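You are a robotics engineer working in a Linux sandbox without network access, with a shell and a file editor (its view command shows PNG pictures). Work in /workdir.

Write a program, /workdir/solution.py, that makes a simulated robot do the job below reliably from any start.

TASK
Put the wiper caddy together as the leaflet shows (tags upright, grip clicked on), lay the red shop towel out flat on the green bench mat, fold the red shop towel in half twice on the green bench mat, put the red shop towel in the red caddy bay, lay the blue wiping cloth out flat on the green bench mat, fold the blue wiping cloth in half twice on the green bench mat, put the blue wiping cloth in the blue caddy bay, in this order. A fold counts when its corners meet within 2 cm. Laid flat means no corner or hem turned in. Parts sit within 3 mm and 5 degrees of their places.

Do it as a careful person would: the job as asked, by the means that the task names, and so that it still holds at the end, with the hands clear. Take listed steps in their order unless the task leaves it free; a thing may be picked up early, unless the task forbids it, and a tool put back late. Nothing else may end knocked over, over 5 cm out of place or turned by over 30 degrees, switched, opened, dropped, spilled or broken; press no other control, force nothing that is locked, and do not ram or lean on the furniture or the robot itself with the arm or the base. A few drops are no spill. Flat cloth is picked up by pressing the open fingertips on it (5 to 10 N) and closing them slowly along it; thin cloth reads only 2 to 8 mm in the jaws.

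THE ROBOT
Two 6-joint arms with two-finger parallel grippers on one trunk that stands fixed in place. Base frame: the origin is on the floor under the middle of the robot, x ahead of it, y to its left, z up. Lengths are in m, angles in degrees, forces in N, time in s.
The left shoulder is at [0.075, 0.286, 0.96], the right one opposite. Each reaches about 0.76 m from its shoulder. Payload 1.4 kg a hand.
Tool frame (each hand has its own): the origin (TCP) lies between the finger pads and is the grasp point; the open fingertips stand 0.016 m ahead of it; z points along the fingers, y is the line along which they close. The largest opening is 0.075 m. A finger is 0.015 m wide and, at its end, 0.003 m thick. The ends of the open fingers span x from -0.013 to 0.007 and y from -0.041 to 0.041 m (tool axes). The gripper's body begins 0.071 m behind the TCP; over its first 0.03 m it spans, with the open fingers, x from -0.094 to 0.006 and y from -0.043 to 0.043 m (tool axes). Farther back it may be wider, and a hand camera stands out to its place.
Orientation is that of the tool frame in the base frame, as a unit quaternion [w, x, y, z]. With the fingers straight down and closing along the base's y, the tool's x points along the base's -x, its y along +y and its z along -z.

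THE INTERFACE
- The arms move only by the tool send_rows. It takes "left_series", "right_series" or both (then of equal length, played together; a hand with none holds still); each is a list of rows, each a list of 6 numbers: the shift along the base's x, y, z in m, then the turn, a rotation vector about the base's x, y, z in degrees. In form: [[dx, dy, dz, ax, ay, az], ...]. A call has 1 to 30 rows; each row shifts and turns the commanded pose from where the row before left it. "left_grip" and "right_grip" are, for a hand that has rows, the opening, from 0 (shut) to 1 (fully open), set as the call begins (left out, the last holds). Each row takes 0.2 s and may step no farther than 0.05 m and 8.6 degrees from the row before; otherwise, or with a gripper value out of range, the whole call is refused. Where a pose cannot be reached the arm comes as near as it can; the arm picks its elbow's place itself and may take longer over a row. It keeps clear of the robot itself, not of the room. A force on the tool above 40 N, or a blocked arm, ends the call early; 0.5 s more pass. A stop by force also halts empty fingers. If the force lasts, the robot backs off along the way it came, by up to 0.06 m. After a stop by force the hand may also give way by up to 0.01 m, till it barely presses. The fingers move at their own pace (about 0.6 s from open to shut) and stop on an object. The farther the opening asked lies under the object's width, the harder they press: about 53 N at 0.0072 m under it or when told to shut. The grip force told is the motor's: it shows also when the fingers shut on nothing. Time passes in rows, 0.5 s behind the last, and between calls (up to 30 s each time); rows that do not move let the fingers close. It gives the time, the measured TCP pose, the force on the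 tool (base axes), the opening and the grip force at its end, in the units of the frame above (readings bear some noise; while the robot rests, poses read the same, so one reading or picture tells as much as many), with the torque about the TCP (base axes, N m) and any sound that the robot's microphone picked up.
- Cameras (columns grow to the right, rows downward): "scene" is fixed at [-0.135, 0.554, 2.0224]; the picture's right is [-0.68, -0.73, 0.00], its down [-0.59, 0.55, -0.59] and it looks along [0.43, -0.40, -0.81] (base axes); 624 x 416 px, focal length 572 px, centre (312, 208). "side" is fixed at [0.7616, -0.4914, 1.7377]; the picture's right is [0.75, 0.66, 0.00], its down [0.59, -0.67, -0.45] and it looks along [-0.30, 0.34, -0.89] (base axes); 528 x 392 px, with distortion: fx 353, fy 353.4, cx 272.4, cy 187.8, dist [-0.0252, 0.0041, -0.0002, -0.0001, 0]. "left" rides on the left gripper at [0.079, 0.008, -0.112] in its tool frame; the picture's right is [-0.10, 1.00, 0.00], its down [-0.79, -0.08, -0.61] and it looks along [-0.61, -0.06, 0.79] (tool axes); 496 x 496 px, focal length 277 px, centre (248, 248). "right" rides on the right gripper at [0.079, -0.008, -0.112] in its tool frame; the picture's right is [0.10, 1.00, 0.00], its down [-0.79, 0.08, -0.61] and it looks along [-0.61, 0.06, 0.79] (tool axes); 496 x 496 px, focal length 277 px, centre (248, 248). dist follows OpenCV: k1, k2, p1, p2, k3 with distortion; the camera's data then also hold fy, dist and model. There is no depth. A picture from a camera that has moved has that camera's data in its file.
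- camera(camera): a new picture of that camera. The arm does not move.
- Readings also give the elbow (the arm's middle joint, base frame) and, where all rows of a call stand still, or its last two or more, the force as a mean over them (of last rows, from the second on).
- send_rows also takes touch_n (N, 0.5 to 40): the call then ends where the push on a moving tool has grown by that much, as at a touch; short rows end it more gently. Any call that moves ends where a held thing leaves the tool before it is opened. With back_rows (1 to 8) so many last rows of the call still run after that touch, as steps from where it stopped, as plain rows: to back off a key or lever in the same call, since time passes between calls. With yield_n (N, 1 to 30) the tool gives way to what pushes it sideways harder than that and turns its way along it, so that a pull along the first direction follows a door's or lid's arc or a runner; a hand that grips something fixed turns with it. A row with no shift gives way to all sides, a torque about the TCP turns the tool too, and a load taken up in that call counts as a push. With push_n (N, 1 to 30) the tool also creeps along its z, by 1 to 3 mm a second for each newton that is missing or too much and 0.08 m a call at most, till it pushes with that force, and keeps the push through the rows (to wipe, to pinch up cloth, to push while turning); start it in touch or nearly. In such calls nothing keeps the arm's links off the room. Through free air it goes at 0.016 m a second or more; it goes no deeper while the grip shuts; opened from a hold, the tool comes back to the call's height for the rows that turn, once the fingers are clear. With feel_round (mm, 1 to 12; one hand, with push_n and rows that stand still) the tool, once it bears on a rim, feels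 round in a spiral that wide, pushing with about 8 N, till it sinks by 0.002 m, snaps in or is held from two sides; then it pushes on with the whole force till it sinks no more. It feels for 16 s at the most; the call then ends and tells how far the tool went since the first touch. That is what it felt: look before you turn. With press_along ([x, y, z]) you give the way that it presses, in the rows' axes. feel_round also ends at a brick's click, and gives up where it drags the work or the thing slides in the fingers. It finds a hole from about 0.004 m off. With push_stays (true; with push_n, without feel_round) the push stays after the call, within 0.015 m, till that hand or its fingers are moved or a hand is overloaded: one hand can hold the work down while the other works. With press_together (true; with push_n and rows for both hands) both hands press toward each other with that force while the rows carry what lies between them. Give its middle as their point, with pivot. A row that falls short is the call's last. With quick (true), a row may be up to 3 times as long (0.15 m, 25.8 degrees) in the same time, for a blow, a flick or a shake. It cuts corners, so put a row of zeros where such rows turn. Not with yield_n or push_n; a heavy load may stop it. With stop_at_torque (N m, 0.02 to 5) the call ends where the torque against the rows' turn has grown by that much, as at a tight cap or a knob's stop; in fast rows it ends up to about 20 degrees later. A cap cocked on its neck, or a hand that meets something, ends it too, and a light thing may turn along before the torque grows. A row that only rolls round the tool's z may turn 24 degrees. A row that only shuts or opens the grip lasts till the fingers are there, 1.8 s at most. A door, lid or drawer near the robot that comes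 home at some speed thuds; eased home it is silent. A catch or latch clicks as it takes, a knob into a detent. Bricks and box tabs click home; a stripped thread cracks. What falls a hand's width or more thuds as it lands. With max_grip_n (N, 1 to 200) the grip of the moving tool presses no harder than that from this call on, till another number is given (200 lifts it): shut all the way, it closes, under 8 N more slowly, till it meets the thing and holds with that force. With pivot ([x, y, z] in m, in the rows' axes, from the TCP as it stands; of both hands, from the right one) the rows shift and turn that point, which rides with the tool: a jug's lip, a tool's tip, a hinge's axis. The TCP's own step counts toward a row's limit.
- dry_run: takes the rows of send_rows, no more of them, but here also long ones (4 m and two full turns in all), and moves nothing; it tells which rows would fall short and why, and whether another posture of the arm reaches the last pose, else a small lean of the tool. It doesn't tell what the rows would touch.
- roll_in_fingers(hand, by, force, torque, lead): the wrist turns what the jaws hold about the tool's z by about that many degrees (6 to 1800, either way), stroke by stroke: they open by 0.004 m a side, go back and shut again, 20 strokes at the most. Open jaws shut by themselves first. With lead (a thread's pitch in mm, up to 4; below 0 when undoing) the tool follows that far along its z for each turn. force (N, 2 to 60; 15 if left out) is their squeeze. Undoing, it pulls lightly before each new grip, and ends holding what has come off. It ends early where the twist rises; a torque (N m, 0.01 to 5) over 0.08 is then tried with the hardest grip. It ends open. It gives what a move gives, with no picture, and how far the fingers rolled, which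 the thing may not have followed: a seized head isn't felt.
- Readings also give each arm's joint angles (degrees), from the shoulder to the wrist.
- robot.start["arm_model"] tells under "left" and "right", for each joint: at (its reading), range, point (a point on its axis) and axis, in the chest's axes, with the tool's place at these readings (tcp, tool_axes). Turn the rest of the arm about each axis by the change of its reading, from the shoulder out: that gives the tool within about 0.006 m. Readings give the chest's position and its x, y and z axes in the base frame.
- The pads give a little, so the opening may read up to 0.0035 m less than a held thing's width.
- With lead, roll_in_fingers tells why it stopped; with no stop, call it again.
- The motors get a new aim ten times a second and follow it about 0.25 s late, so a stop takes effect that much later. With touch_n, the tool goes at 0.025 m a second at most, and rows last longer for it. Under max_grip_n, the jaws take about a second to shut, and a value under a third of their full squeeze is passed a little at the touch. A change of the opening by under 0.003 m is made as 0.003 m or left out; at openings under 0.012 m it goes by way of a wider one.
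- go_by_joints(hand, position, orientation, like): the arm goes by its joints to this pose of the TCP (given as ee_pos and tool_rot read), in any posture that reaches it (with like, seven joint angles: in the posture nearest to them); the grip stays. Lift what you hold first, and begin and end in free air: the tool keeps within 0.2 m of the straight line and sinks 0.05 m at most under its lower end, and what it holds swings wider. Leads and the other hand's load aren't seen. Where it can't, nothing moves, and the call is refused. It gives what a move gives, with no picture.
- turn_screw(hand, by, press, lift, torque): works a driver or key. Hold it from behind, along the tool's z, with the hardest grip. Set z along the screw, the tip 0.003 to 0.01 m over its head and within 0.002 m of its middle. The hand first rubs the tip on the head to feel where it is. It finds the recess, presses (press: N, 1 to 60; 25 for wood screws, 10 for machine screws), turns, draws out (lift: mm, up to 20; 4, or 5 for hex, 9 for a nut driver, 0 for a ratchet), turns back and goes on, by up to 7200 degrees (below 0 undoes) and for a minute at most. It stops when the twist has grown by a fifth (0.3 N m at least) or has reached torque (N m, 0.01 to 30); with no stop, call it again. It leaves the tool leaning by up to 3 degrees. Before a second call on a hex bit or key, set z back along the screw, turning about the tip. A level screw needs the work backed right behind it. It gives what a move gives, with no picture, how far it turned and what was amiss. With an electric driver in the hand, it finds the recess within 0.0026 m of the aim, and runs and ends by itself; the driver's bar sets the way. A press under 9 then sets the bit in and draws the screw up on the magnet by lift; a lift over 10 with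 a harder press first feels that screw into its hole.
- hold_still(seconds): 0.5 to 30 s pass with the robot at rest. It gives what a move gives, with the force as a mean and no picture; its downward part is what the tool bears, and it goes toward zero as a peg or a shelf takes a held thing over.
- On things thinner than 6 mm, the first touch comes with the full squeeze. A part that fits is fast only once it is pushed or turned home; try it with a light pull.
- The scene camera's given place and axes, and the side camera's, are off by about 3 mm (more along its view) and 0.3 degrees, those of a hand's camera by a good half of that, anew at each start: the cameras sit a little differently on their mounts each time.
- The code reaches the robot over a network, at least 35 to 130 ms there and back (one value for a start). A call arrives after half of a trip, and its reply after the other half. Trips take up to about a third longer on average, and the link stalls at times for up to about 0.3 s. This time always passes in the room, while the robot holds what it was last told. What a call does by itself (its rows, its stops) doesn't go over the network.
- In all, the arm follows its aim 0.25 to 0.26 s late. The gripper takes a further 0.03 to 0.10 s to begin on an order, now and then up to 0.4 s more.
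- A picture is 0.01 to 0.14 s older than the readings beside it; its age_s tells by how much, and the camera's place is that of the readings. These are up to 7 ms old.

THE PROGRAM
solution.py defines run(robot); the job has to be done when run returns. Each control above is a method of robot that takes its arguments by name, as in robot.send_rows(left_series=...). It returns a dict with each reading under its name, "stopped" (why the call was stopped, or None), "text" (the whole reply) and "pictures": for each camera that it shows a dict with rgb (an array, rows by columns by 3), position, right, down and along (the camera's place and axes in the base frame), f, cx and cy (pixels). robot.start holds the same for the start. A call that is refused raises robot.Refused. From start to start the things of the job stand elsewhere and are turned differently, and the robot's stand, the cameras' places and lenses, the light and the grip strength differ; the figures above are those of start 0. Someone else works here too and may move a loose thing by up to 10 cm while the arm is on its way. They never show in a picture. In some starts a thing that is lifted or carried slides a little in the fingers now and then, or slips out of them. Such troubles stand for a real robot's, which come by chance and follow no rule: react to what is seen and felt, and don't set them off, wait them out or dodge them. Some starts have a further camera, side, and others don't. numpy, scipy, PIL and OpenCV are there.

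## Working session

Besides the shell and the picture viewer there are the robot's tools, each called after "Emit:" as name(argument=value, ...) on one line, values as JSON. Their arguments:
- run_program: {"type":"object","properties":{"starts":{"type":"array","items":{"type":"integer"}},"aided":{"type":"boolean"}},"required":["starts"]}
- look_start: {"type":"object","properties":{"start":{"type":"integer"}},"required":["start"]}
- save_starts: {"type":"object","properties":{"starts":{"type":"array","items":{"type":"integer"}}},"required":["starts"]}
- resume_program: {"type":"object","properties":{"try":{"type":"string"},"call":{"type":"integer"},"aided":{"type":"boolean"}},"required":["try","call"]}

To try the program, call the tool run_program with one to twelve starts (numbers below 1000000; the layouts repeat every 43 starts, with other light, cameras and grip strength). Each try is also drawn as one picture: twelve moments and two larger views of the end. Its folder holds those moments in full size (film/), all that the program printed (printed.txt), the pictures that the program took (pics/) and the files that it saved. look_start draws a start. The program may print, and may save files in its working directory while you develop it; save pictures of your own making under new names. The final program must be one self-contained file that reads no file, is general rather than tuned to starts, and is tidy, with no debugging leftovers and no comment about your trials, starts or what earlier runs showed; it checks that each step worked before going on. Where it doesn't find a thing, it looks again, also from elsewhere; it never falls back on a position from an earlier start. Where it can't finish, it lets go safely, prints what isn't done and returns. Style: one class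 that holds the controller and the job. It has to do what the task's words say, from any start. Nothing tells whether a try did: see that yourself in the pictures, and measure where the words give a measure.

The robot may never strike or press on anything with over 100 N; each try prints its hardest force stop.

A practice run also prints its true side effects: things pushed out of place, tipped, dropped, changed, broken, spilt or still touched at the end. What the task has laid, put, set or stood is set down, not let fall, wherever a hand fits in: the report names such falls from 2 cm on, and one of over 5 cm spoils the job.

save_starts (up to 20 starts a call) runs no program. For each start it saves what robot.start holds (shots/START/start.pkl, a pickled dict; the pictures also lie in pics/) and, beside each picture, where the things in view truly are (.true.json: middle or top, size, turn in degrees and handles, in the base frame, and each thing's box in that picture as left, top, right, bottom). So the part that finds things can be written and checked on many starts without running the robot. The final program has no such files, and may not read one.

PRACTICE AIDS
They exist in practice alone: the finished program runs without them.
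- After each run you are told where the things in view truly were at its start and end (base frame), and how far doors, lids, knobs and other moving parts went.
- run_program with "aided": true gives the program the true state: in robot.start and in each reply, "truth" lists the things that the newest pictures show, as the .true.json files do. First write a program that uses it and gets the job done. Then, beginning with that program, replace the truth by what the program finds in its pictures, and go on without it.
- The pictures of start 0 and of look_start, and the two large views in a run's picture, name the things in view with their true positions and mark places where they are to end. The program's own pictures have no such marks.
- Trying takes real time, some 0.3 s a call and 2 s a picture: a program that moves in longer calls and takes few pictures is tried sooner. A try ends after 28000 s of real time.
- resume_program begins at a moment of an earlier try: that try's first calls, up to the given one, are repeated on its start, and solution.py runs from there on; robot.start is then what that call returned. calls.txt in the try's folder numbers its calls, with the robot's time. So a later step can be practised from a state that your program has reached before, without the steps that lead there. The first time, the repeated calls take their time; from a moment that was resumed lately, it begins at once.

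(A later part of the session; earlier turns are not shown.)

```bash
cd /workdir && cat src/15_parts.py src/20_core.py
```

```text
# ---------------------------------------------------------------- the caddy's parts

def prism(outline, half_depth):
    return np.vstack([np.add(outline, half_depth), np.subtract(outline, half_depth)])


def part_pieces(name, hidden=0.0):
    """The prisms by whose outlines a part is known, without what its lowest stretch hides.
    A part's frame has its origin under the part's middle and x along it."""
    if name == 'divider':
        return [prism([(x0, 0, z0), (x1, 0, z1)], 0.0025 * Y) for x0, z0, x1, z1 in
                ((-0.035, 0.084, 0.035, 0.084), (-0.096, 0.046, -0.05, 0.07), (0.05, 0.07, 0.096, 0.046))]
    if name == 'grip':
        half = np.array([(0, 0.008, 0), (0, 0.012, 0.0205), (0, 0.008, 0.026)])
        return [prism(np.r_[half, half[::-1] * [1, -1, 1]], 0.045 * X)]
    return [prism([(-0.03, 0, hidden), (0.03, 0, hidden), (0.03, 0, 0.07), (-0.03, 0, 0.07)], 0.002 * Y)]


def part_tone(name, view):
    """An image in which the part stands out from what is around it by about 1."""
    if name not in view:
        r, g, b = np.moveaxis(cv2.GaussianBlur(view['image'], (0, 0), 0.8) + 25, 2, 0)
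        view[name] = {'divider': 4 * np.log(g), 'grip': -1.5 * np.log(np.max([r, g, b], 0)),
                      'red tag': 1.4 * np.log(r / g), 'blue tag': 1.4 * np.log(b / r)}[name]
    return view[name]


def outline_match(name, pieces, views, poses, reach):
    """For many poses (an array of positions, one of rotations): how well the views show the part's outline there."""
    total, seen = 0, 0.15
    for view in views:
        tone, clear = part_tone(name, view), view['clear'].astype(np.float32)
        contrasts, shown, weights = [], [], []
        for piece in pieces:
            corners = project(view, poses[0][:, None] + piece @ poses[1].transpose(0, 2, 1))
            rings = np.arange(len(piece)).reshape(2, -1)
            first = corners[:, np.r_[rings.ravel(), rings[0]]]
            along = corners[:, np.r_[np.roll(rings, 1, 1).ravel(), rings[1]]] - first
            normal = unit(along[..., ::-1] * [1, -1])
            beside = normal @ corners.transpose(0, 2, 1) - (normal * first).sum(-1, keepdims=True)
            outward = (beside.max(-1) < 0.01) * 1.0 - (beside.min(-1) > -0.01)
            points = first + along * np.linspace(0.1, 0.9, 5)[:, None, None, None]
            step = reach * outward[..., None] * normal
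            contrasts.append(np.tanh(sample(tone, points - step) - sample(tone, points + step)))
            shown.append(sample(clear, points + 2 * step) * sample(clear, points - 2 * step))
            weights.append(np.sqrt(length(along)) * abs(outward))
        weights = np.hstack(weights)
        weights = np.dstack(shown) * weights / (5 * weights.sum(1, keepdims=True) + 1e-9)
        total, seen = total + (np.dstack(contrasts) * weights).sum((0, 2)), seen + weights.sum((0, 2))
    return total / seen


def fit_part(name, pieces, views, pose, spread):
    """The pose near the given one that matches the views best, and the match. The spread tells how
    far it may be off, as shifts along and turns about the part's own axes."""
    random = np.random.default_rng(0)
    middle, covariance = np.zeros(6), np.diag(np.square(spread))
    for reach in np.r_[np.linspace(3, 1.5, 6), [1.5] * 4]:
        twists = random.multivariate_normal(middle, covariance, 200, check_valid='ignore')
        poses = carried(pose, twists[:, :3]), pose[1] @ Rotation.from_rotvec(twists[:, 3:]).as_matrix()
        match = outline_match(name, pieces, views, poses, reach)
        best = np.argsort(0.002 * ((twists / np.maximum(spread, 1e-5)) ** 2).sum(1) - match)[:20]
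        middle, covariance = twists[best].mean(0), np.cov(twists[best].T) + 0.15 * covariance
    return compose(pose, (middle[:3], from_rotvec(middle[3:]))), match[best].mean()


def fit_standing_part(name, views, pose):
    pieces = part_pieces(name, STAND_DEPTH)
    return fit_part(name, pieces, views, pose, [0.003, 0.003, 0, 0, 0, 0.006 / PART_SIZE[name][0]])


def search_part(name, views, places):
    """The pose, upright at one of the places, at which the views show the part best, and the match."""
    pieces = part_pieces(name, STAND_DEPTH)
    inner = np.vstack([0.6 * piece + 0.4 * piece.mean(0) for piece in pieces])
    widest = np.ones([15 if name == 'divider' else 81] * 2, np.uint8)
    lacks = [view['clear'] * (1 - np.tanh(cv2.dilate(cv2.morphologyEx(part_tone(name, view), cv2.MORPH_TOPHAT, widest), disc(2))))
             for view in views]

    def promise(points):
        lack = np.max([sample(image, project(view, points)) for view, image in zip(views, lacks)], 0)
        return (1 - lack) * np.any([sample(view['clear'], project(view, points)) for view in views], 0)

    places = places[np.argsort(-promise(places + pieces[0].mean(0)))[:2500]]
    leads = []
    for yaw in np.arange(0, 180, 0.7 / PART_SIZE[name][0]):
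        likely = places[np.argsort(-promise(places[:, None] + inner @ turn(Z, -yaw)).mean(1))[:400]]
        match = outline_match(name, pieces, views, (likely, turn(Z, yaw)[None]), 2.5)
        leads.append((match.max(), (likely[match.argmax()], turn(Z, yaw))))
    leads.sort(key=lambda lead: -lead[0])
    return max((fit_standing_part(name, views, pose) for _, pose in leads[:4]), key=lambda fit: fit[1])


def search_leaflet(views):
    """The pose of the leaflet, which leans back beyond the mat: the middle of its lower edge, with z up along it."""
    _, width, height = LEAFLET_SIZE
    sheet = [prism([(0, -width / 2, 0), (0, width / 2, 0), (0, width / 2, height), (0, -width / 2, height)], 0.001 * X)]
    places = level_grid((0.17, -0.25), (0.42, 0.25), 0.008, 0.001).reshape(-1, 3)
    rotations = [turn(Z, yaw) @ turn(Y, LEAFLET_LEAN) for yaw in range(-24, 25, 2)]
    match = np.array([outline_match('divider', sheet, views, (places, rotation[None]), 4.0) for rotation in rotations])
    rotation, place = np.unravel_index(match.argmax(), match.shape)
    return places[place], rotations[rotation]

class CaddyJob:
    """The controller for both arms, and the job that it does with them."""

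    def __init__(self, robot):
        self.robot = robot
        self.reading = robot.start
        self.bench = (BENCH_HEIGHT * Z, np.eye(3))
        self.caddy = self.leaflet = None
        self.parts = {}
        self.overview = []
        self.command = {hand: self.read_pose(hand) for hand in HANDS}
        self.joints = {hand: arm_joints(hand, self.command[hand])[0] for hand in HANDS}
        self.play = {hand: np.zeros(6) for hand in HANDS}
        self.error = {hand: np.zeros(len(ERROR_SPREAD)) for hand in HANDS}
        self.doubt = {hand: np.diag(ERROR_SPREAD ** 2) for hand in HANDS}
        self.mount_shift = {hand: np.zeros(3) for hand in HANDS}
        self.mount = {hand: compose(inverse(self.read_pose(hand)), self.given_camera(robot.start['pictures'][hand]))
                      for hand in HANDS}
        self.gains = dict.fromkeys(robot.start['pictures'])
        self.fixed = {name: None for name in robot.start['pictures'] if name not in HANDS}

    # ------------------------------------------------------------ where the hands are

    def read_pose(self, hand):
        """The tool's pose in the base frame as the motors tell it."""
        w, x, y, z = self.reading[hand + '_tool_rot']
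        return np.array(self.reading[hand + '_ee_pos'], float), Rotation.from_quat([x, y, z, w]).as_matrix()

    def to_bench(self, hand, pose):
        """Where the tool truly is when the motors read this pose."""
        error = error_terms(hand, pose, self.play[hand]) @ self.error[hand]
        return compose(inverse(self.bench), nudged(pose, error))

    def to_motors(self, hand, pose, rounds=2):
        """What the motors read when the tool truly has this pose."""
        read = true = compose(self.bench, pose)
        for _ in range(rounds):
            read = nudged(true, -error_terms(hand, read, self.play[hand]) @ self.error[hand])
        return read

    def pose(self, hand):
        return self.to_bench(hand, self.read_pose(hand))

    def aim(self, hand):
        return self.to_bench(hand, self.command[hand])

    def opening(self, hand):
        return self.reading[hand + '_opening']

    def shoulder(self, hand):
        return carried(inverse(self.bench), ARM_FOOT * [1, SIDE[hand], 1])

    def bearing(self, hand, point):
        return heading(point - self.shoulder(hand))

    def room(self, hand, pose):
        """The least room, in degrees, that a joint has left at this pose."""
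        return np.degrees(arm_joints(hand, self.to_motors(hand, pose, 1))[1])

    def within_reach(self, hand, pose, room=2.0, ahead=0.0):
        """The pose, leaning toward or away from the shoulder as little as the arm needs,
        about the point that lies so far ahead of the TCP."""
        read = self.to_motors(hand, pose, 1)
        axis = np.radians(toward(self.bearing(hand, pose[0] - pose[1] @ WRIST_TO_TCP) - 90))
        best = -np.inf, 0
        for lean in sorted(range(-40, 91, 2), key=abs):
            leaning = nudged(read, np.r_[0, 0, 0, lean * self.bench[1] @ axis], carried(read, ahead * Z))
            left = np.degrees(arm_joints(hand, leaning)[1])
            if left >= min(room, best[0] + 0.5):
                best = left, lean
            if left >= room:
                break
        return nudged(pose, np.r_[0, 0, 0, best[1] * axis], carried(pose, ahead * Z))

    def balls(self, hand, pose):
        centres, radii = arm_balls(hand, compose(self.bench, pose))
        return carried(inverse(self.bench), centres), radii

    def trunk_gap(self, hand, pose):
        centres, radii = arm_balls(hand, compose(self.bench, pose))
        return (np.maximum(centres[:, 0] - TRUNK_FRONT, centres[:, 2] - TRUNK_TOP) - radii)[:len(HAND_BALLS) + 2].min()

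    def pushing(self, hand, pose, force):
        """The command under which the soft joints hold this pose while the fingertips exert the force."""
        axes, points, tool = arm_axes(hand, arm_joints(hand, self.to_motors(hand, pose))[0])
        give = np.cross(axes, carried(tool, FINGERTIP * Z) - points) @ (self.bench[1] @ force) / JOINT_STIFFNESS
        return self.to_bench(hand, nudged(tool, give @ np.c_[np.cross(axes, tool[0] - points), axes]))

    def arm_gap(self, poses):
        """The least distance between the two arms; a hand that is not named stays where it is."""
        return ball_gap(*[self.balls(hand, poses.get(hand) or self.pose(hand)) for hand in HANDS])

    def clear_of_each_other(self, poses):
        """The poses, leaning apart about their fingertips as little as the arms need."""
        for lean in range(0, 50, 2):
            leaning = {hand: nudged(pose, np.r_[0, 0, 0, np.radians(lean) * toward(-90 - 75 * SIDE[hand])],
                                    carried(pose, FINGERTIP * Z)) for hand, pose in poses.items()}
            if self.arm_gap(leaning) > 0.012:
                return leaning
        return poses

    def reach_down(self, hand, point, yaw=None, room=4.0):
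        """The most upright pose at a point; the yaw follows the arm unless it is given."""
        point = np.asarray(point, float)
        yaw = self.bearing(hand, point) if yaw is None else yaw
        return self.within_reach(hand, (point, hand_rotation(yaw)), room)

    def tips(self, hand):
        return carried(self.pose(hand), FINGERTIP * Z)

    def tips_pose(self, hand, point, rotation):
        """A pose with the fingertips at a point, as near the rotation as the arm can reach."""
        return self.within_reach(hand, (point - FINGERTIP * rotation[:, 2], rotation), 4.0, FINGERTIP)

    # ------------------------------------------------------------ moving

    def send(self, paths, openings=None, **options):
        """Run the hands through poses given as the motors read them; tells whether they got through."""
        count = len(next(iter(paths.values())))
        for part in np.array_split(np.arange(count), -(-count // 30)):
            poses = {hand: [self.command[hand]] + [path[i] for i in part] for hand, path in paths.items()}
            arguments = dict(options)
            for hand, path in poses.items():
                arguments[hand + '_series'] = [np.r_[b[0] - a[0], np.degrees(to_rotvec(b[1] @ a[1].T))].tolist()
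                                               for a, b in zip(path, path[1:])]
            for hand, width in (openings or {}).items():
                arguments[hand + '_grip'] = float(np.clip(width / FULL_OPENING, 0, 1))
            self.note(self.robot.send_rows(**arguments))
            short = re.search(r'\brows? (\d+)', self.reading['text'])
            for hand, path in poses.items():
                if 'lies on the row' in self.reading['text']:
                    line = [nudged(a, share * np.r_[b[0] - a[0], to_rotvec(b[1] @ a[1].T)])
                            for a, b in zip(path, path[1:]) for share in np.linspace(0, 1, 21)]
                    self.command[hand] = min(line, key=lambda pose: length(pose[0] - self.reading[hand + '_ee_pos']))
                elif self.reading['stopped'] or hand + ' hand out of reach' in self.reading['text']:
                    self.command[hand] = self.read_pose(hand)
                else:
                    self.command[hand] = path[min(int(short.group(1)), len(part))] if short else path[-1]
            if self.reading['stopped'] or short:
                return False
        return True

    def note(self, reading):
        """Take in a reading, and follow on which side of its backlash each joint lies."""
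        self.reading = reading
        for hand in HANDS:
            q = arm_joints(hand, self.read_pose(hand))[0]
            self.play[hand] = np.clip(self.play[hand] + (q - self.joints[hand]) / 0.004, -1, 1)
            self.joints[hand] = q

    def wrist_state(self, hand, pose):
        """Swing and yaw of a pose, the yaw counted so that the wrist never has to pass its stop."""
        swing, yaw = swing_and_yaw(pose[1])
        middle = self.bearing(hand, pose[0] - pose[1] @ WRIST_TO_TCP)
        return np.r_[np.degrees(swing), middle + wrap(yaw - middle)]

    def move(self, goals, speed=0.2, spin=38.0, openings=None, rest=0, **options):
        """Move each hand in straight lines to its pose, or through its list of poses."""
        routes = {hand: [self.aim(hand)] + (goal if isinstance(goal, list) else [goal]) for hand, goal in goals.items()}
        paths = {hand: [] for hand in routes}
        for leg in range(len(next(iter(routes.values()))) - 1):
            ends = {hand: [np.r_[pose[0], self.wrist_state(hand, pose)] for pose in route[leg:leg + 2]]
                    for hand, route in routes.items()}
            seconds = max(max(length(b[:3] - a[:3]) / speed, length(b[3:] - a[3:]) / spin) for a, b in ends.values())
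            rows = int(seconds / 0.2 + 0.98) or 1
            for row in range(rows):
                poses = {}
                for hand, (a, b) in ends.items():
                    state = a + (b - a) * (row + 1) / rows
                    rotation = from_rotvec(np.radians(state[3:6])) @ hand_rotation(state[6])
                    out = (state[:3] - self.shoulder(hand)) * [1, 1, 0]
                    position = state[:3] + max(0, NEAREST_REACH - length(out)) * unit(out)
                    poses[hand] = self.within_reach(hand, (position, rotation), 1.0)
                for hand, pose in self.clear_of_each_other(poses).items():
                    paths[hand].append(self.inside_stops(hand, self.to_motors(hand, pose)))
        paths = self.subdivided(paths, 3 if options.get('quick') else 1)
        return self.send({hand: path + path[-1:] * rest for hand, path in paths.items()}, openings, **options)

    @staticmethod
    def inside_stops(hand, pose):
        q, room = arm_joints(hand, pose)
        return pose if room >= 0 else arm_axes(hand, np.clip(q, *JOINT_RANGE.T))[2]

    def move_on(self, goals, **options):
        """A short move that allows for how far each tool now trails its command."""
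        trail = {hand: twist_between(self.pose(hand), self.aim(hand)) for hand in goals}
        return self.move({hand: [nudged(pose, trail[hand]) for pose in (goal if isinstance(goal, list) else [goal])]
                          for hand, goal in goals.items()}, **options)

    def subdivided(self, paths, allowance):
        """The paths with further rows put in wherever a step is too long for one."""
        last = {hand: self.command[hand] for hand in paths}
        finer = {hand: [] for hand in paths}
        for poses in zip(*paths.values()):
            steps = {hand: np.r_[pose[0] - last[hand][0], to_rotvec(pose[1] @ last[hand][1].T)]
                     for hand, pose in zip(paths, poses)}
            rows = 1 + int(max(max(length(s[:3]) / 0.049, length(s[3:]) / 0.148) for s in steps.values()) / allowance)
            for hand, step in steps.items():
                finer[hand] += [nudged(last[hand], step * (row + 1) / rows) for row in range(rows)]
                last[hand] = finer[hand][-1]
        return finer

    def shift(self, hands, shift, **options):
        return self.move({hand: shifted(self.aim(hand), shift) for hand in hands}, **options)

    def set_fingers(self, openings, rows=1, **options):
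        return self.send({hand: [self.command[hand]] * rows for hand in openings}, openings, **options)

    def park_pose(self, hand):
        return self.reach_down(hand, at_height(self.shoulder(hand) + 0.24 * toward(35 * SIDE[hand]), 0.25))

    def park(self, *hands):
        self.move({hand: self.park_pose(hand) for hand in hands})

    # ------------------------------------------------------------ seeing

    @staticmethod
    def given_camera(picture):
        axes = np.array([picture['right'], picture['down'], picture['along']], float).T
        return np.array(picture['position'], float), Rotation.from_matrix(axes).as_matrix()

    def make_view(self, name, picture):
        """A picture with its colour masks and the best known place of its camera."""
        lens = picture.get('dist')
        if self.gains[name] is None:
            self.gains[name] = white_balance(picture['rgb'])
        image = picture['rgb'].astype(np.float32) * (1 if self.gains[name] is None else self.gains[name])
        view = {'name': name, 'image': image, **colour_masks(image),
                'focus': np.array([picture['f'], picture.get('fy', picture['f'])], float),
                'centre': np.array([picture['cx'], picture['cy']], float) - 0.5,
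                'lens': np.zeros(2) if lens is None else np.array(lens[:2], float)}
        if name in HANDS:
            view['tool'] = self.to_bench(name, compose(self.given_camera(picture), inverse(self.mount[name])))
            view['camera'] = compose(view['tool'], shifted(self.mount[name], self.mount_shift[name]))
        else:
            view['camera'] = self.fixed[name] or compose(inverse(self.bench), self.given_camera(picture))
        balls = [ball for hand in HANDS if hand != name for ball in zip(*self.balls(hand, self.pose(hand)))]
        view['clear'] = 1 - hidden_pixels(view, self.opening(name) if name in HANDS else 0, balls)
        return view

    def picture(self, name):
        return self.make_view(name, self.robot.camera(camera=name)['pictures'][name])

    def look(self, hand):
        """A picture from a hand, placed by the mat and the caddy in it; the arm's error is learnt from that."""
        view = self.picture(hand)
        terms = error_terms(hand, self.read_pose(hand), self.play[hand])
        terms = np.kron(np.eye(2), self.bench[1].T) @ terms
        covariance = terms @ self.doubt[hand] @ terms.T + np.diag(POSE_NOISE ** 2)
        twist, information = self.register(view, view['tool'][0], covariance)
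        view['tool'] = nudged(view['tool'], twist)
        spread = self.doubt[hand] @ terms.T
        self.error[hand] = self.error[hand] + spread @ np.linalg.solve(covariance, twist)
        gain = np.linalg.solve(np.eye(6) + information @ covariance, information)
        self.doubt[hand] = self.doubt[hand] - spread @ ((gain + gain.T) / 2) @ spread.T
        return view

    def open_edges(self, view, colour):
        """The outline points of a colour that the caddy's walls do not cause."""
        pixels = outline_points(view, view[colour])
        if self.caddy is None:
            return pixels
        at_rim = carried(inverse(self.caddy), on_plane(view, pixels, CADDY_TOP))[:, :2]
        outside = (abs(at_rim) - CADDY_HALF).max(1)
        return pixels[outside > 0.015] if colour == 'green' else pixels[outside < -0.012]

    def register(self, view, about, covariance):
        """Fit the camera's place, and the caddy's, to the edges of the mat and the bays' coloured floors."""
        edges = {colour: self.open_edges(view, colour) for colour in ('green', 'red', 'blue')}

        def misfit(x):
            camera = nudged(view['camera'], x[:6], about)
            off = [rectangle_misfit(view, edges['green'], camera, (MAT_TOP * Z, np.eye(3)), MAT_HALF)]
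            for colour in BAY_X if self.caddy else ():
                caddy = nudged(self.caddy, np.array([x[6], x[7], 0, 0, 0, x[8]]))
                patch = compose(caddy, (np.array([BAY_X[colour], 0, PATCH_TOP]), np.eye(3)))
                off.append(rectangle_misfit(view, edges[colour], camera, patch, PATCH_HALF) + 0.2)
            return np.concatenate(off)

        joint = np.diag(np.r_[np.zeros(6), 0.002, 0.002, 0.01] ** 2)
        joint[:6, :6] = covariance
        widest = max(4.0, 1.5 * view['focus'][0] * np.sqrt(np.diag(covariance)[3:].max()))
        scales = np.r_[np.geomspace(widest, 0.7, int(4 * np.log(widest / 0.7))), 0.7]
        x, information, off = robust_fit(misfit, joint, scales)
        view['support'] = int((abs(off) < 1).sum())
        if view['support'] < 40:
            return np.zeros(6), np.zeros((6, 6))
        view['camera'] = nudged(view['camera'], x[:6], about)
        if self.caddy:
            self.caddy = nudged(self.caddy, np.array([x[6], x[7], 0, 0, 0, x[8]]))
        loose = information[6:, 6:] + np.linalg.inv(joint[6:, 6:])
        return x[:6], information[:6, :6] - information[:6, 6:] @ np.linalg.solve(loose, information[6:, :6])

    @staticmethod
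    def match_rectangles(views, rectangles, low, high, yaws):
        """The level pose that best lays coloured rectangles (colour, x of the middle, half size)
        over what the views show, and the share of them that is seen."""
        step = 0.006
        grid = level_grid(low, high, step, PATCH_TOP)
        seen = {colour: np.max([sample(view[colour], project(view, grid)) for view in views], 0).astype(np.float32)
                for colour, _, _ in rectangles}
        around = level_grid([-0.27, -0.27], [0.271, 0.271], step, 0.0)
        best = None
        for yaw in yaws:
            score = 0
            for colour, middle, half in rectangles:
                off = (abs((around @ turn(Z, yaw))[..., :2] - [middle, 0]) - half).max(-1)
                kernel = (off < 0) - 0.5 * ((off >= 0) & (off < 0.025))
                score = score + cv2.filter2D(seen[colour], -1, kernel / (off < 0).sum(), borderType=cv2.BORDER_CONSTANT)
            if best is None or score.max() > best[0]:
                best = score.max(), at_height(grid.reshape(-1, 3)[score.argmax()], 0.0), turn(Z, yaw)
        return best[1:], best[0] / len(rectangles)

    def find_mat(self):
        """Set the bench frame on the green mat."""
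        views = [self.picture(name) for name in self.fixed]
        for attempt in range(4):
            mat, share = self.match_rectangles(views, [('green', 0.0, MAT_HALF)], (0.0, -0.9), (1.0, 0.9), range(-42, 43, 3))
            if share > 0.75:
                break
            hand = HANDS[attempt % 2]
            self.move({hand: self.reach_down(hand, [0.35, 0.1 * SIDE[hand] * (attempt // 2 * 2 + 1), 0.36])})
            views.append(self.picture(hand))
            self.park(hand)
        else:
            raise RuntimeError('the green mat is not to be seen')
        edges = [outline_points(view, view['green'], 2) for view in views]

        def place(x):
            return nudged(mat, np.array([x[0], x[1], 0, 0, 0, x[2]]))

        def misfit(x):
            return np.concatenate([rectangle_misfit(view, pixels, view['camera'], shifted(place(x), MAT_TOP * Z), MAT_HALF)
                                   for view, pixels in zip(views, edges)])

        self.bench = compose(self.bench, place(robust_fit(misfit, np.diag([0.02, 0.02, 0.05]) ** 2, [8, 6, 4, 4])[0]))

    def find_caddy(self, views):
        bays = [(colour, x, PATCH_HALF) for colour, x in BAY_X.items()]
        caddy, share = self.match_rectangles(views, bays, (-0.35, -0.7), (0.45, 0.7), range(-180, 180, 4))
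        if share > 0.6:
            self.caddy = caddy
        return share > 0.6

    def view_pose(self, hand, target, distance, yaw=None, slant=8.0):
        """A pose from which the hand's camera sees the target clear of the fingers, slant degrees off plumb."""
        target = np.asarray(target, float)
        yaw = self.bearing(hand, target) if yaw is None else yaw
        sight = turn(Y, -14) @ Z
        for lean in sorted(range(-45, 70, 3), key=abs):
            rotation = turn(toward(self.bearing(hand, target) - 90), lean) @ hand_rotation(yaw, slant - 14)
            pose = target - rotation @ (distance * sight + self.mount[hand][0]), rotation
            if self.room(hand, pose) > 3 and length((pose[0] - self.shoulder(hand))[:2]) > NEAREST_REACH + 0.02:
                return pose
        return self.reach_down(hand, target + (distance - 0.1) * Z)

    def calibrate(self):
        """Find the mat and the caddy, and learn each arm's and each camera's error from pictures of them."""
        self.park(*HANDS)
        self.find_mat()
        views = []
        for hand in HANDS:
            ahead = self.bearing(hand, np.zeros(3))
            for target, distance, yaw, slant in (((0, 0, 0), 0.46, 0, 14), ((0.02, 0, 0), 0.36, 55, 14),
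                                                 ((-0.03, 0, 0), 0.34, -55, 14), ((0, 0.12 * SIDE[hand], 0), 0.36, 0, 35)):
                self.move({hand: self.view_pose(hand, target, distance, ahead + yaw, slant)})
                views.append(self.look(hand))
            if hand == 'left':
                self.park(hand)
        self.move({'right': self.view_pose('right', (0.02, -0.25, 0), 0.46, 0, 14)})
        self.find_caddy([self.look('right')])
        views = [views[0], views[4], self.look('right')]
        self.park('right')
        for name in self.fixed:
            view = self.picture(name)
            caddy = self.caddy
            self.register(view, view['camera'][0], np.diag([0.012] * 3 + [0.008] * 3) ** 2)
            self.fixed[name], self.caddy = view['camera'], caddy
            views.append(view)
        self.leaflet = search_leaflet(views)
```

```bash
cd /workdir && cat src/30_assembly.py dev/devtail.py exp/common.py exp/e11.py
```

```text
    # ------------------------------------------------------------ finding and taking the parts

    def gap_to_things(self, hand, pose, opening, but=None):
        """The least distance from a hand to the caddy and the parts, and from all but its fingers to the bench."""
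        centres, radii = (values[6:] for values in self.balls(hand, pose))
        jaws = jaw_points(pose, opening)
        boxes = [(compose(self.caddy, (np.array(foot), np.eye(3))), size) for foot, size in CADDY_WALLS]
        boxes += [(self.leaflet, LEAFLET_SIZE)] + [(place, PART_SIZE[name]) for name, place in self.parts.items() if name != but]
        return min((centres[:, 2] - radii).min(),
                   *(min(box_gap(jaws, *box).min(), (box_gap(centres, *box) - radii).min()) for box in boxes))

    def fly(self, goals, height=0.15, **options):
        """Move the hands to their poses over the top of everything on the bench."""
        return self.move({hand: [(at_height(position, max(position[2], height)), rotation)
                                 for position, rotation in (self.aim(hand), goal)] + [goal]
                          for hand, goal in goals.items()}, **options)

    def find_part(self, name):
        """Search the bench for a part, and make sure of it from close by; gives the close views."""
        places = level_grid((-0.18, -0.66), (0.45, 0.2), 0.004, PART_FOOT[name]).reshape(-1, 3)
        places = places[(abs(carried(inverse(self.caddy), places)[:, :2]) - CADDY_HALF).max(1) > 0.01]
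        for attempt in range(4):
            if attempt or not self.overview:
                self.overview = []
                for target, yaw in (((0.2, -0.08, 0), 20), ((0.25, -0.35, 0), -5), ((0.15, -0.48, 0), -45), ((-0.04, -0.5, 0), -75)):
                    self.fly({'right': self.view_pose('right', target, 0.4, yaw + 12 * attempt, 26)}, openings={'right': 0.0})
                    self.overview.append(self.look('right'))
            place = search_part(name, self.overview, places)[0]
            views = self.inspect_part(name, place)
            if views:
                return views
            if attempt:
                places = places[length(places - place[0]) > 0.03]
        raise RuntimeError(f'the {name} is not to be found standing on the bench')

    def inspect_part(self, name, place):
        """Fix a part's pose from two close views; gives them, or None if the part is not there."""
        views = []
        top = carried(place, PART_SIZE[name][2] * Z)
        for off in (-45, 15):
            self.fly({'right': self.view_pose('right', top, 0.24, self.bearing('right', top) + off, 28)}, openings={'right': 0.03})
            views.append(self.look('right'))
        near = level_grid(place[0] - 0.012, place[0] + 0.012, 0.003, PART_FOOT[name]).reshape(-1, 3)
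        place, match = search_part(name, views, near)
        say('INSPECT', name, match, place[0], heading(place[1][:, 0]))
        if match < PART_MATCH:
            return None
        self.parts[name] = place
        return views

    def plan_grasp(self, name):
        """The right hand's most upright pose, and its opening, for taking a part across its thickness."""
        place, size = self.parts[name], PART_SIZE[name]
        if name == 'grip':
            choices = itertools.product(range(-24, 65, 4), range(-32, 33, 4), (0, 15, -15, 30, -30, 42, -42, 54, -54), (0, 0.015, 0.028))
        else:
            choices = itertools.product(range(-24, 67, 3), [0], range(-15, 16, 5), (0, 0.008, 0.015))
        choices = sorted(choices, key=lambda c: np.hypot(c[0], 1.5 * c[1]) + abs(c[2]) + 700 * c[3])
        for (lean, roll, skew, nearer), way in itertools.product(choices, (0, 180)):
            rotation = turn(Z, way + skew) @ turn(X, roll) @ hand_rotation(0, lean)
            overlap = 0.01 + 0.007 * rotation[2, 2] ** 2 if name == 'grip' else 0.017
            tips = at_height(0.006 * rotation[:, 2] - nearer * toward(way), size[2] - overlap)
            pose = compose(place, (tips - FINGERTIP * rotation[:, 2], rotation))
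            if arm_joints('right', compose(self.bench, pose))[1] < -0.12:
                continue
            path = [pose, shifted(pose, 0.03 * Z), shifted(pose, -0.02 * pose[1][:, 2])]
            if min(self.room('right', p) for p in path) > 3:
                opening = next((width for width in np.arange(size[1] + 0.015, FULL_OPENING, 0.004)
                                if box_gap(jaw_points(pose, width), place, size).min() > 0.003), None)
                if opening and all(self.gap_to_things('right', p, opening, name) > 0.003 for p in path):
                    say('GRASP', name, lean, roll, skew, nearer, way, round(opening, 3))
                    return pose, opening
        raise RuntimeError(f'the {name} is out of reach')

    def holds_part(self, name):
        return -0.0036 < self.opening('right') - PART_SIZE[name][1] < 0.006

    def take_part(self, name, views):
        """Grasp a part and lift it clear; gives its pose in the right hand, or None if that failed."""
        grasp, opening = self.plan_grasp(name)
        back = -grasp[1][:, 2]
        self.fly({'right': shifted(grasp, 0.02 * back + 0.02 * Z)}, openings={'right': opening}, max_grip_n=200)
        views = views + [self.look('right')]
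        planned = self.parts.pop(name)
        say('LAST', fit_standing_part(name, views[-1:], planned)[1])
        if fit_standing_part(name, views[-1:], planned)[1] < PART_MATCH - 0.15 and views[-1]['camera'][0][2] > 0.075:
            return None
        place = fit_standing_part(name, views, planned)[0]
        grasp = compose(place, compose(inverse(planned), grasp))
        self.move({'right': shifted(grasp, 0.018 * back)}, speed=0.06)
        self.move_on({'right': grasp}, speed=0.04)
        held = compose(inverse(self.pose('right')), place)
        self.set_fingers({'right': 0.0})
        self.report(name)
        if self.holds_part(name) and abs(held[1][1, 0]) < 0.35:
            if self.shift(['right'], 0.035 * Z, speed=0.05) and self.holds_part(name):
                return held
        self.set_fingers({'right': self.opening('right') + 0.015})
        self.shift(['right'], 0.02 * back + 0.02 * Z, speed=0.08)
        return None

    def bring_nearer(self, name, held):
        """Set a part that was taken at a slant down on the mat, where it can be taken from above; gives its pose."""
        place = np.array([-0.01, -0.04, MAT_TOP]), turn(Z, heading((self.aim('right')[1] @ held[1])[:, 0]))
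        pose = compose(place, inverse(held))
        self.fly({'right': shifted(pose, 0.012 * Z)})
        self.move_on({'right': shifted(pose, -0.002 * Z)}, speed=0.03)
        self.set_fingers({'right': PART_SIZE[name][1] + 0.014})
        self.shift(['right'], -0.04 * pose[1][:, 2], speed=0.08)
        return place

    # ------------------------------------------------------------ putting the caddy together

    def seat_of(self, name):
        """Where a part belongs."""
        position, yaw = PART_SEAT[name]
        return compose(self.caddy, (np.array(position), turn(Z, yaw)))

    def watch_pose(self, name):
        """The pose from which the left hand's camera watches a part's seat."""
        target = self.seat_of(name)[0] + 0.04 * Z
        return self.view_pose('left', target, *((0.32, -70, 52) if 'tag' in name else (0.38, -55, 55)))

    def in_hand(self, name, held):
        """The pose of a part in the right hand as both hands' cameras show it; None if they do not."""
        views = [self.look(hand) for hand in HANDS]
        tool = self.pose('right')
        fits = [fit_part(name, part_pieces(name), views, compose(tool, held), np.array([0.003 * k, 0.001, 0.003 * k, 0.01, 0.04 * k, 0.01]))
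                for k in (1, 3)]
        place, match = fits[int(fits[1][1] > fits[0][1] + 0.04)]
        say('INHAND', name, [f[1] for f in fits], *[(compose(inverse(compose(tool, held)), f[0])[0] * 1000, np.degrees(to_rotvec(compose(tool, held)[1].T @ f[0][1]))) for f in fits])
        return compose(inverse(tool), place) if match > PART_MATCH - 0.15 else None

    def fit_in(self, name, held):
        """Carry the part in the right hand to its seat and put it in; tells whether it went home."""
        across = np.sign(held[1][1, 1]) * Y
        held = held[0] * [1, 0, 1], from_rotvec(np.cross(held[1][:, 1], across)) @ held[1]
        held = max((compose(held, (np.zeros(3), turn(Z, way))) for way in (0, 180)),
                   key=lambda held: self.room('right', compose(self.seat_of(name), inverse(held))))
        corner, mouth = PART_SIZE[name][0] / 2 * X, PART_MOUTH[name]

        def tool(along, aside, height, rise=0.0):
            tilt = from_rotvec(rise / PART_SIZE[name][0] * Y)
            return compose(compose(self.seat_of(name), (corner + [along, aside, height] - tilt @ corner, tilt)), inverse(held))

        def height_left():
            return carried(inverse(self.seat_of(name)), compose(self.pose('right'), held)[0])[2]

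        self.fly({'right': tool(0, 0, mouth + 0.025), 'left': self.watch_pose(name)}, 0.19)
        held = self.in_hand(name, held)
        if held is None:
            return False
        self.report(name, held)
        if name == 'grip':
            self.move({'right': tool(0, 0, mouth + 0.008)}, speed=0.05)
            self.move_on({'right': tool(0, 0, mouth + 0.002)}, speed=0.03)
            self.report(name, held)
            self.move_on({'right': tool(0, 0, mouth - 0.005)}, speed=0.03)
            self.report(name, held)
            self.send({'right': [self.command['right']] * 5}, push_n=25, feel_round=4)
            self.command['right'] = self.read_pose('right')
            self.report(name, held)
        else:
            lead, wall = (0.002, 0.0) if name == 'divider' else (0.004, 0.005)
            self.move({'right': tool(-lead, wall, mouth + 0.011, 0.011)}, speed=0.05)
            self.move_on({'right': tool(-lead, wall, mouth + 0.005, 0.011)}, speed=0.03)
            self.report(name, held)
            self.move_on({'right': [tool(-lead, -wall, mouth + 0.005, 0.011), tool(-lead, -wall, mouth - 0.005, 0.011),
                                    tool(0.005, -wall, mouth - 0.005, 0.011), tool(0.004, -wall, mouth - 0.007),
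                                    tool(0, 0, mouth - 0.012)]}, speed=0.02, spin=8)
            self.report(name, held)
            if height_left() > mouth - 0.006:
                return False
            lowest = next(h for h in np.arange(-0.003, mouth, 0.002) if self.gap_to_things('right', tool(0, 0, h), 0.01) > 0.001)
            self.move({'right': tool(0, 0, lowest)}, speed=0.03)
            self.report(name, held)
        return True

    def assemble(self, name):
        views = self.find_part(name)
        for _ in range(4):
            taken = self.take_part(name, views)
            if taken and name == 'grip' and self.pose('right')[1][2, 2] > -0.998:
                views = self.inspect_part(name, self.bring_nearer(name, taken)) or self.find_part(name)
            elif taken:
                self.mark('taken')
                done = self.fit_in(name, taken) or self.fit_in(name, taken)
                self.set_fingers({'right': PART_SIZE[name][1] + 0.012})
                self.shift(['right'], 0.06 * Z, speed=0.08)
                self.parts[name] = self.seat_of(name)
                return done
            else:
                self.overview = []
                views = self.find_part(name)

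# ======================= development harness (not part of the final program)
import sys, pickle, time, os, traceback, builtins
sys.path.insert(0, '/workdir/dev')
from logbot import Log
np.set_printoptions(precision=4, suppress=True, linewidth=200)
cv2.setNumThreads(1)
def say(*a):
    with open('dev.txt', 'a') as f: builtins.print(*a, file=f)
class Dev(CaddyJob):
    def __init__(self, robot):
        self.robot = Log(robot); self.reading = robot.start
        if 'right' in robot.start['pictures'] and 'left' in robot.start['pictures']: super().__init__(self.robot)
        self.t0 = time.time(); os.makedirs('st', exist_ok=True)
    def state(self): return {k: v for k, v in self.__dict__.items() if k not in ('robot', 'reading', 't0', 'overview')}
    def mark(self, name=''):
        pickle.dump(self.state(), open('st/%04d.pkl' % self.robot.n, 'wb')); say('### MARK', name, 'call', self.robot.n, 'real %.0f' % (time.time() - self.t0), 'sim', self.reading.get('time'))
    def restore(self, run, call):
        self.__dict__.update(pickle.load(open('/workdir/runs/%s/st/%04d.pkl' % (run, call), 'rb'))); self.robot.n = call; self.overview = []; self.__dict__.setdefault('parts', {}); self.__dict__.setdefault('gains', {n: np.ones(3, np.float32) for n in ('left','right','scene','side')})
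    def send(self, paths, openings=None, **options):
        t = time.time(); goal = {h: p[-1] for h, p in paths.items()}; ok = super().send(paths, openings, **options); r = self.reading
        who = [f.name for f in traceback.extract_stack()[:-1] if f.name not in ('send', 'move', 'shift', 'set_fingers')][-1]
        say(self.robot.n, who, '%dr %.0fs t=%.0f' % (len(next(iter(paths.values()))), time.time() - t, r['time']), *['| %s %s e%s F%s op %.1f/%.0f' % (h[0], (self.pose(h)[0] * 1000).round(1).tolist(), ((self.read_pose(h)[0] - goal[h][0]) * 1000).round(1).tolist(), r[h + '_ft_force'], r[h + '_opening'] * 1000, r[h + '_grip_force']) for h in paths], options or '', '' if ok else 'STOP %s' % r['stopped'])
        extra = [l for l in r['text'].split('\n') if not l.startswith(('time', 'left_', 'right_', 'chest', 'left joints', 'right joints', 'stops so far'))]
        if extra: say('    >>', extra)
        return ok
    def picture(self, name):
        view = super().picture(name); view['n'] = self.robot.n; self.keep(view); return view
    def keep(self, view):
        with open('views.pkl', 'ab') as f: pickle.dump(dict({k: v for k, v in view.items() if not (isinstance(v, np.ndarray) and v.size > 1000)}, gain=self.gains[view['name']], bench=self.bench, caddy=self.caddy, truth=dict(self.robot.truth), hands={h: (self.pose(h), self.opening(h)) for h in HANDS}), f)
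    def look(self, hand):
        before = self.pose(hand); view = super().look(hand); self.keep(view)
        say(self.robot.n, 'look', hand, 'support', view['support'], 'innov', ((view['tool'][0] - before[0]) * 1000).round(1), np.degrees(to_rotvec(view['tool'][1] @ before[1].T)).round(2), '' if not self.caddy else 'caddy %s %.2f' % ((self.caddy[0][:2] * 1000).round(1), heading(self.caddy[1][:, 0])))
        return view
    def true(self, name, key='centre'):
        return np.array(self.robot.truth[name][key]) - np.array(self.robot.truth['green bench mat']['top']) + MAT_TOP * Z
    def report(self, name, held=None):
        for h in HANDS: self.picture(h)
        t = self.robot.truth; n = {'grip': 'carry grip'}.get(name, name); o = ''
        if 'wiper caddy' in t:
            c = t['wiper caddy']; R = turn(Z, c['yaw'] + 90); p = R.T @ (np.array(t[n]['centre']) - c['centre']) + [0, 0.004, 0.025 - PART_SIZE[name][2] / 2] - PART_SEAT[name][0]
            o = 'true %s yaw %.0f tilt %s caddy %s' % ((turn(Z, -PART_SEAT[name][1]) @ p * 1000).round(0), wrap(t[n].get('yaw', 0) - c['yaw'] - 90 - PART_SEAT[name][1], 180), t[n].get('tilt'), (self.true('wiper caddy')[:2] * 1000 - [40, -301]).round())
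        if held:
            b = compose(inverse(self.seat_of(name)), compose(self.pose('right'), held)); o += ' belief %s %s' % ((b[0] * 1000).round(1), np.degrees(to_rotvec(b[1])).round(1))
        say('REPORT', self.robot.n, name, o)
NAME = {'red': 'red shop towel', 'blue': 'blue wiping cloth'}
def both(j,x,z,w,y=0,lean=12): return {h:j.tips_pose(h,np.array([x,y+SIDE[h]*w/2,z]),hand_rotation(-90*SIDE[h],lean)) for h in HANDS}
def go(j,W,**o): return j.move({h:[p[h] for p in W] for h in W[0]},**o)
def up(P,d): return {h:shifted(p,d*Z) for h,p in P.items()}
def sync(j,hands):
    for h in hands: j.command[h]=j.read_pose(h)
def top(j,col):
    cloth=j.survey(col); nm=NAME[col]; say('TOP',j.robot.n,'%.4f'%cloth['area'],j.robot.truth[nm]['lies_open'],j.true(nm,'own_corners').round(3).tolist())
    pickle.dump((j.robot.n,cloth),open('cloths.pkl','ab')); return cloth
def run(robot):
    j=Dev(robot); j.calibrate(); j.mark('cal')
    for name in PART_SIZE:
        try: say('DONE',name,j.assemble(name)); j.report(name)
        except RuntimeError as e: say('ERR',e)
        j.mark(name)
    j.fly({h:j.park_pose(h) for h in HANDS}); j.mark('end')
```

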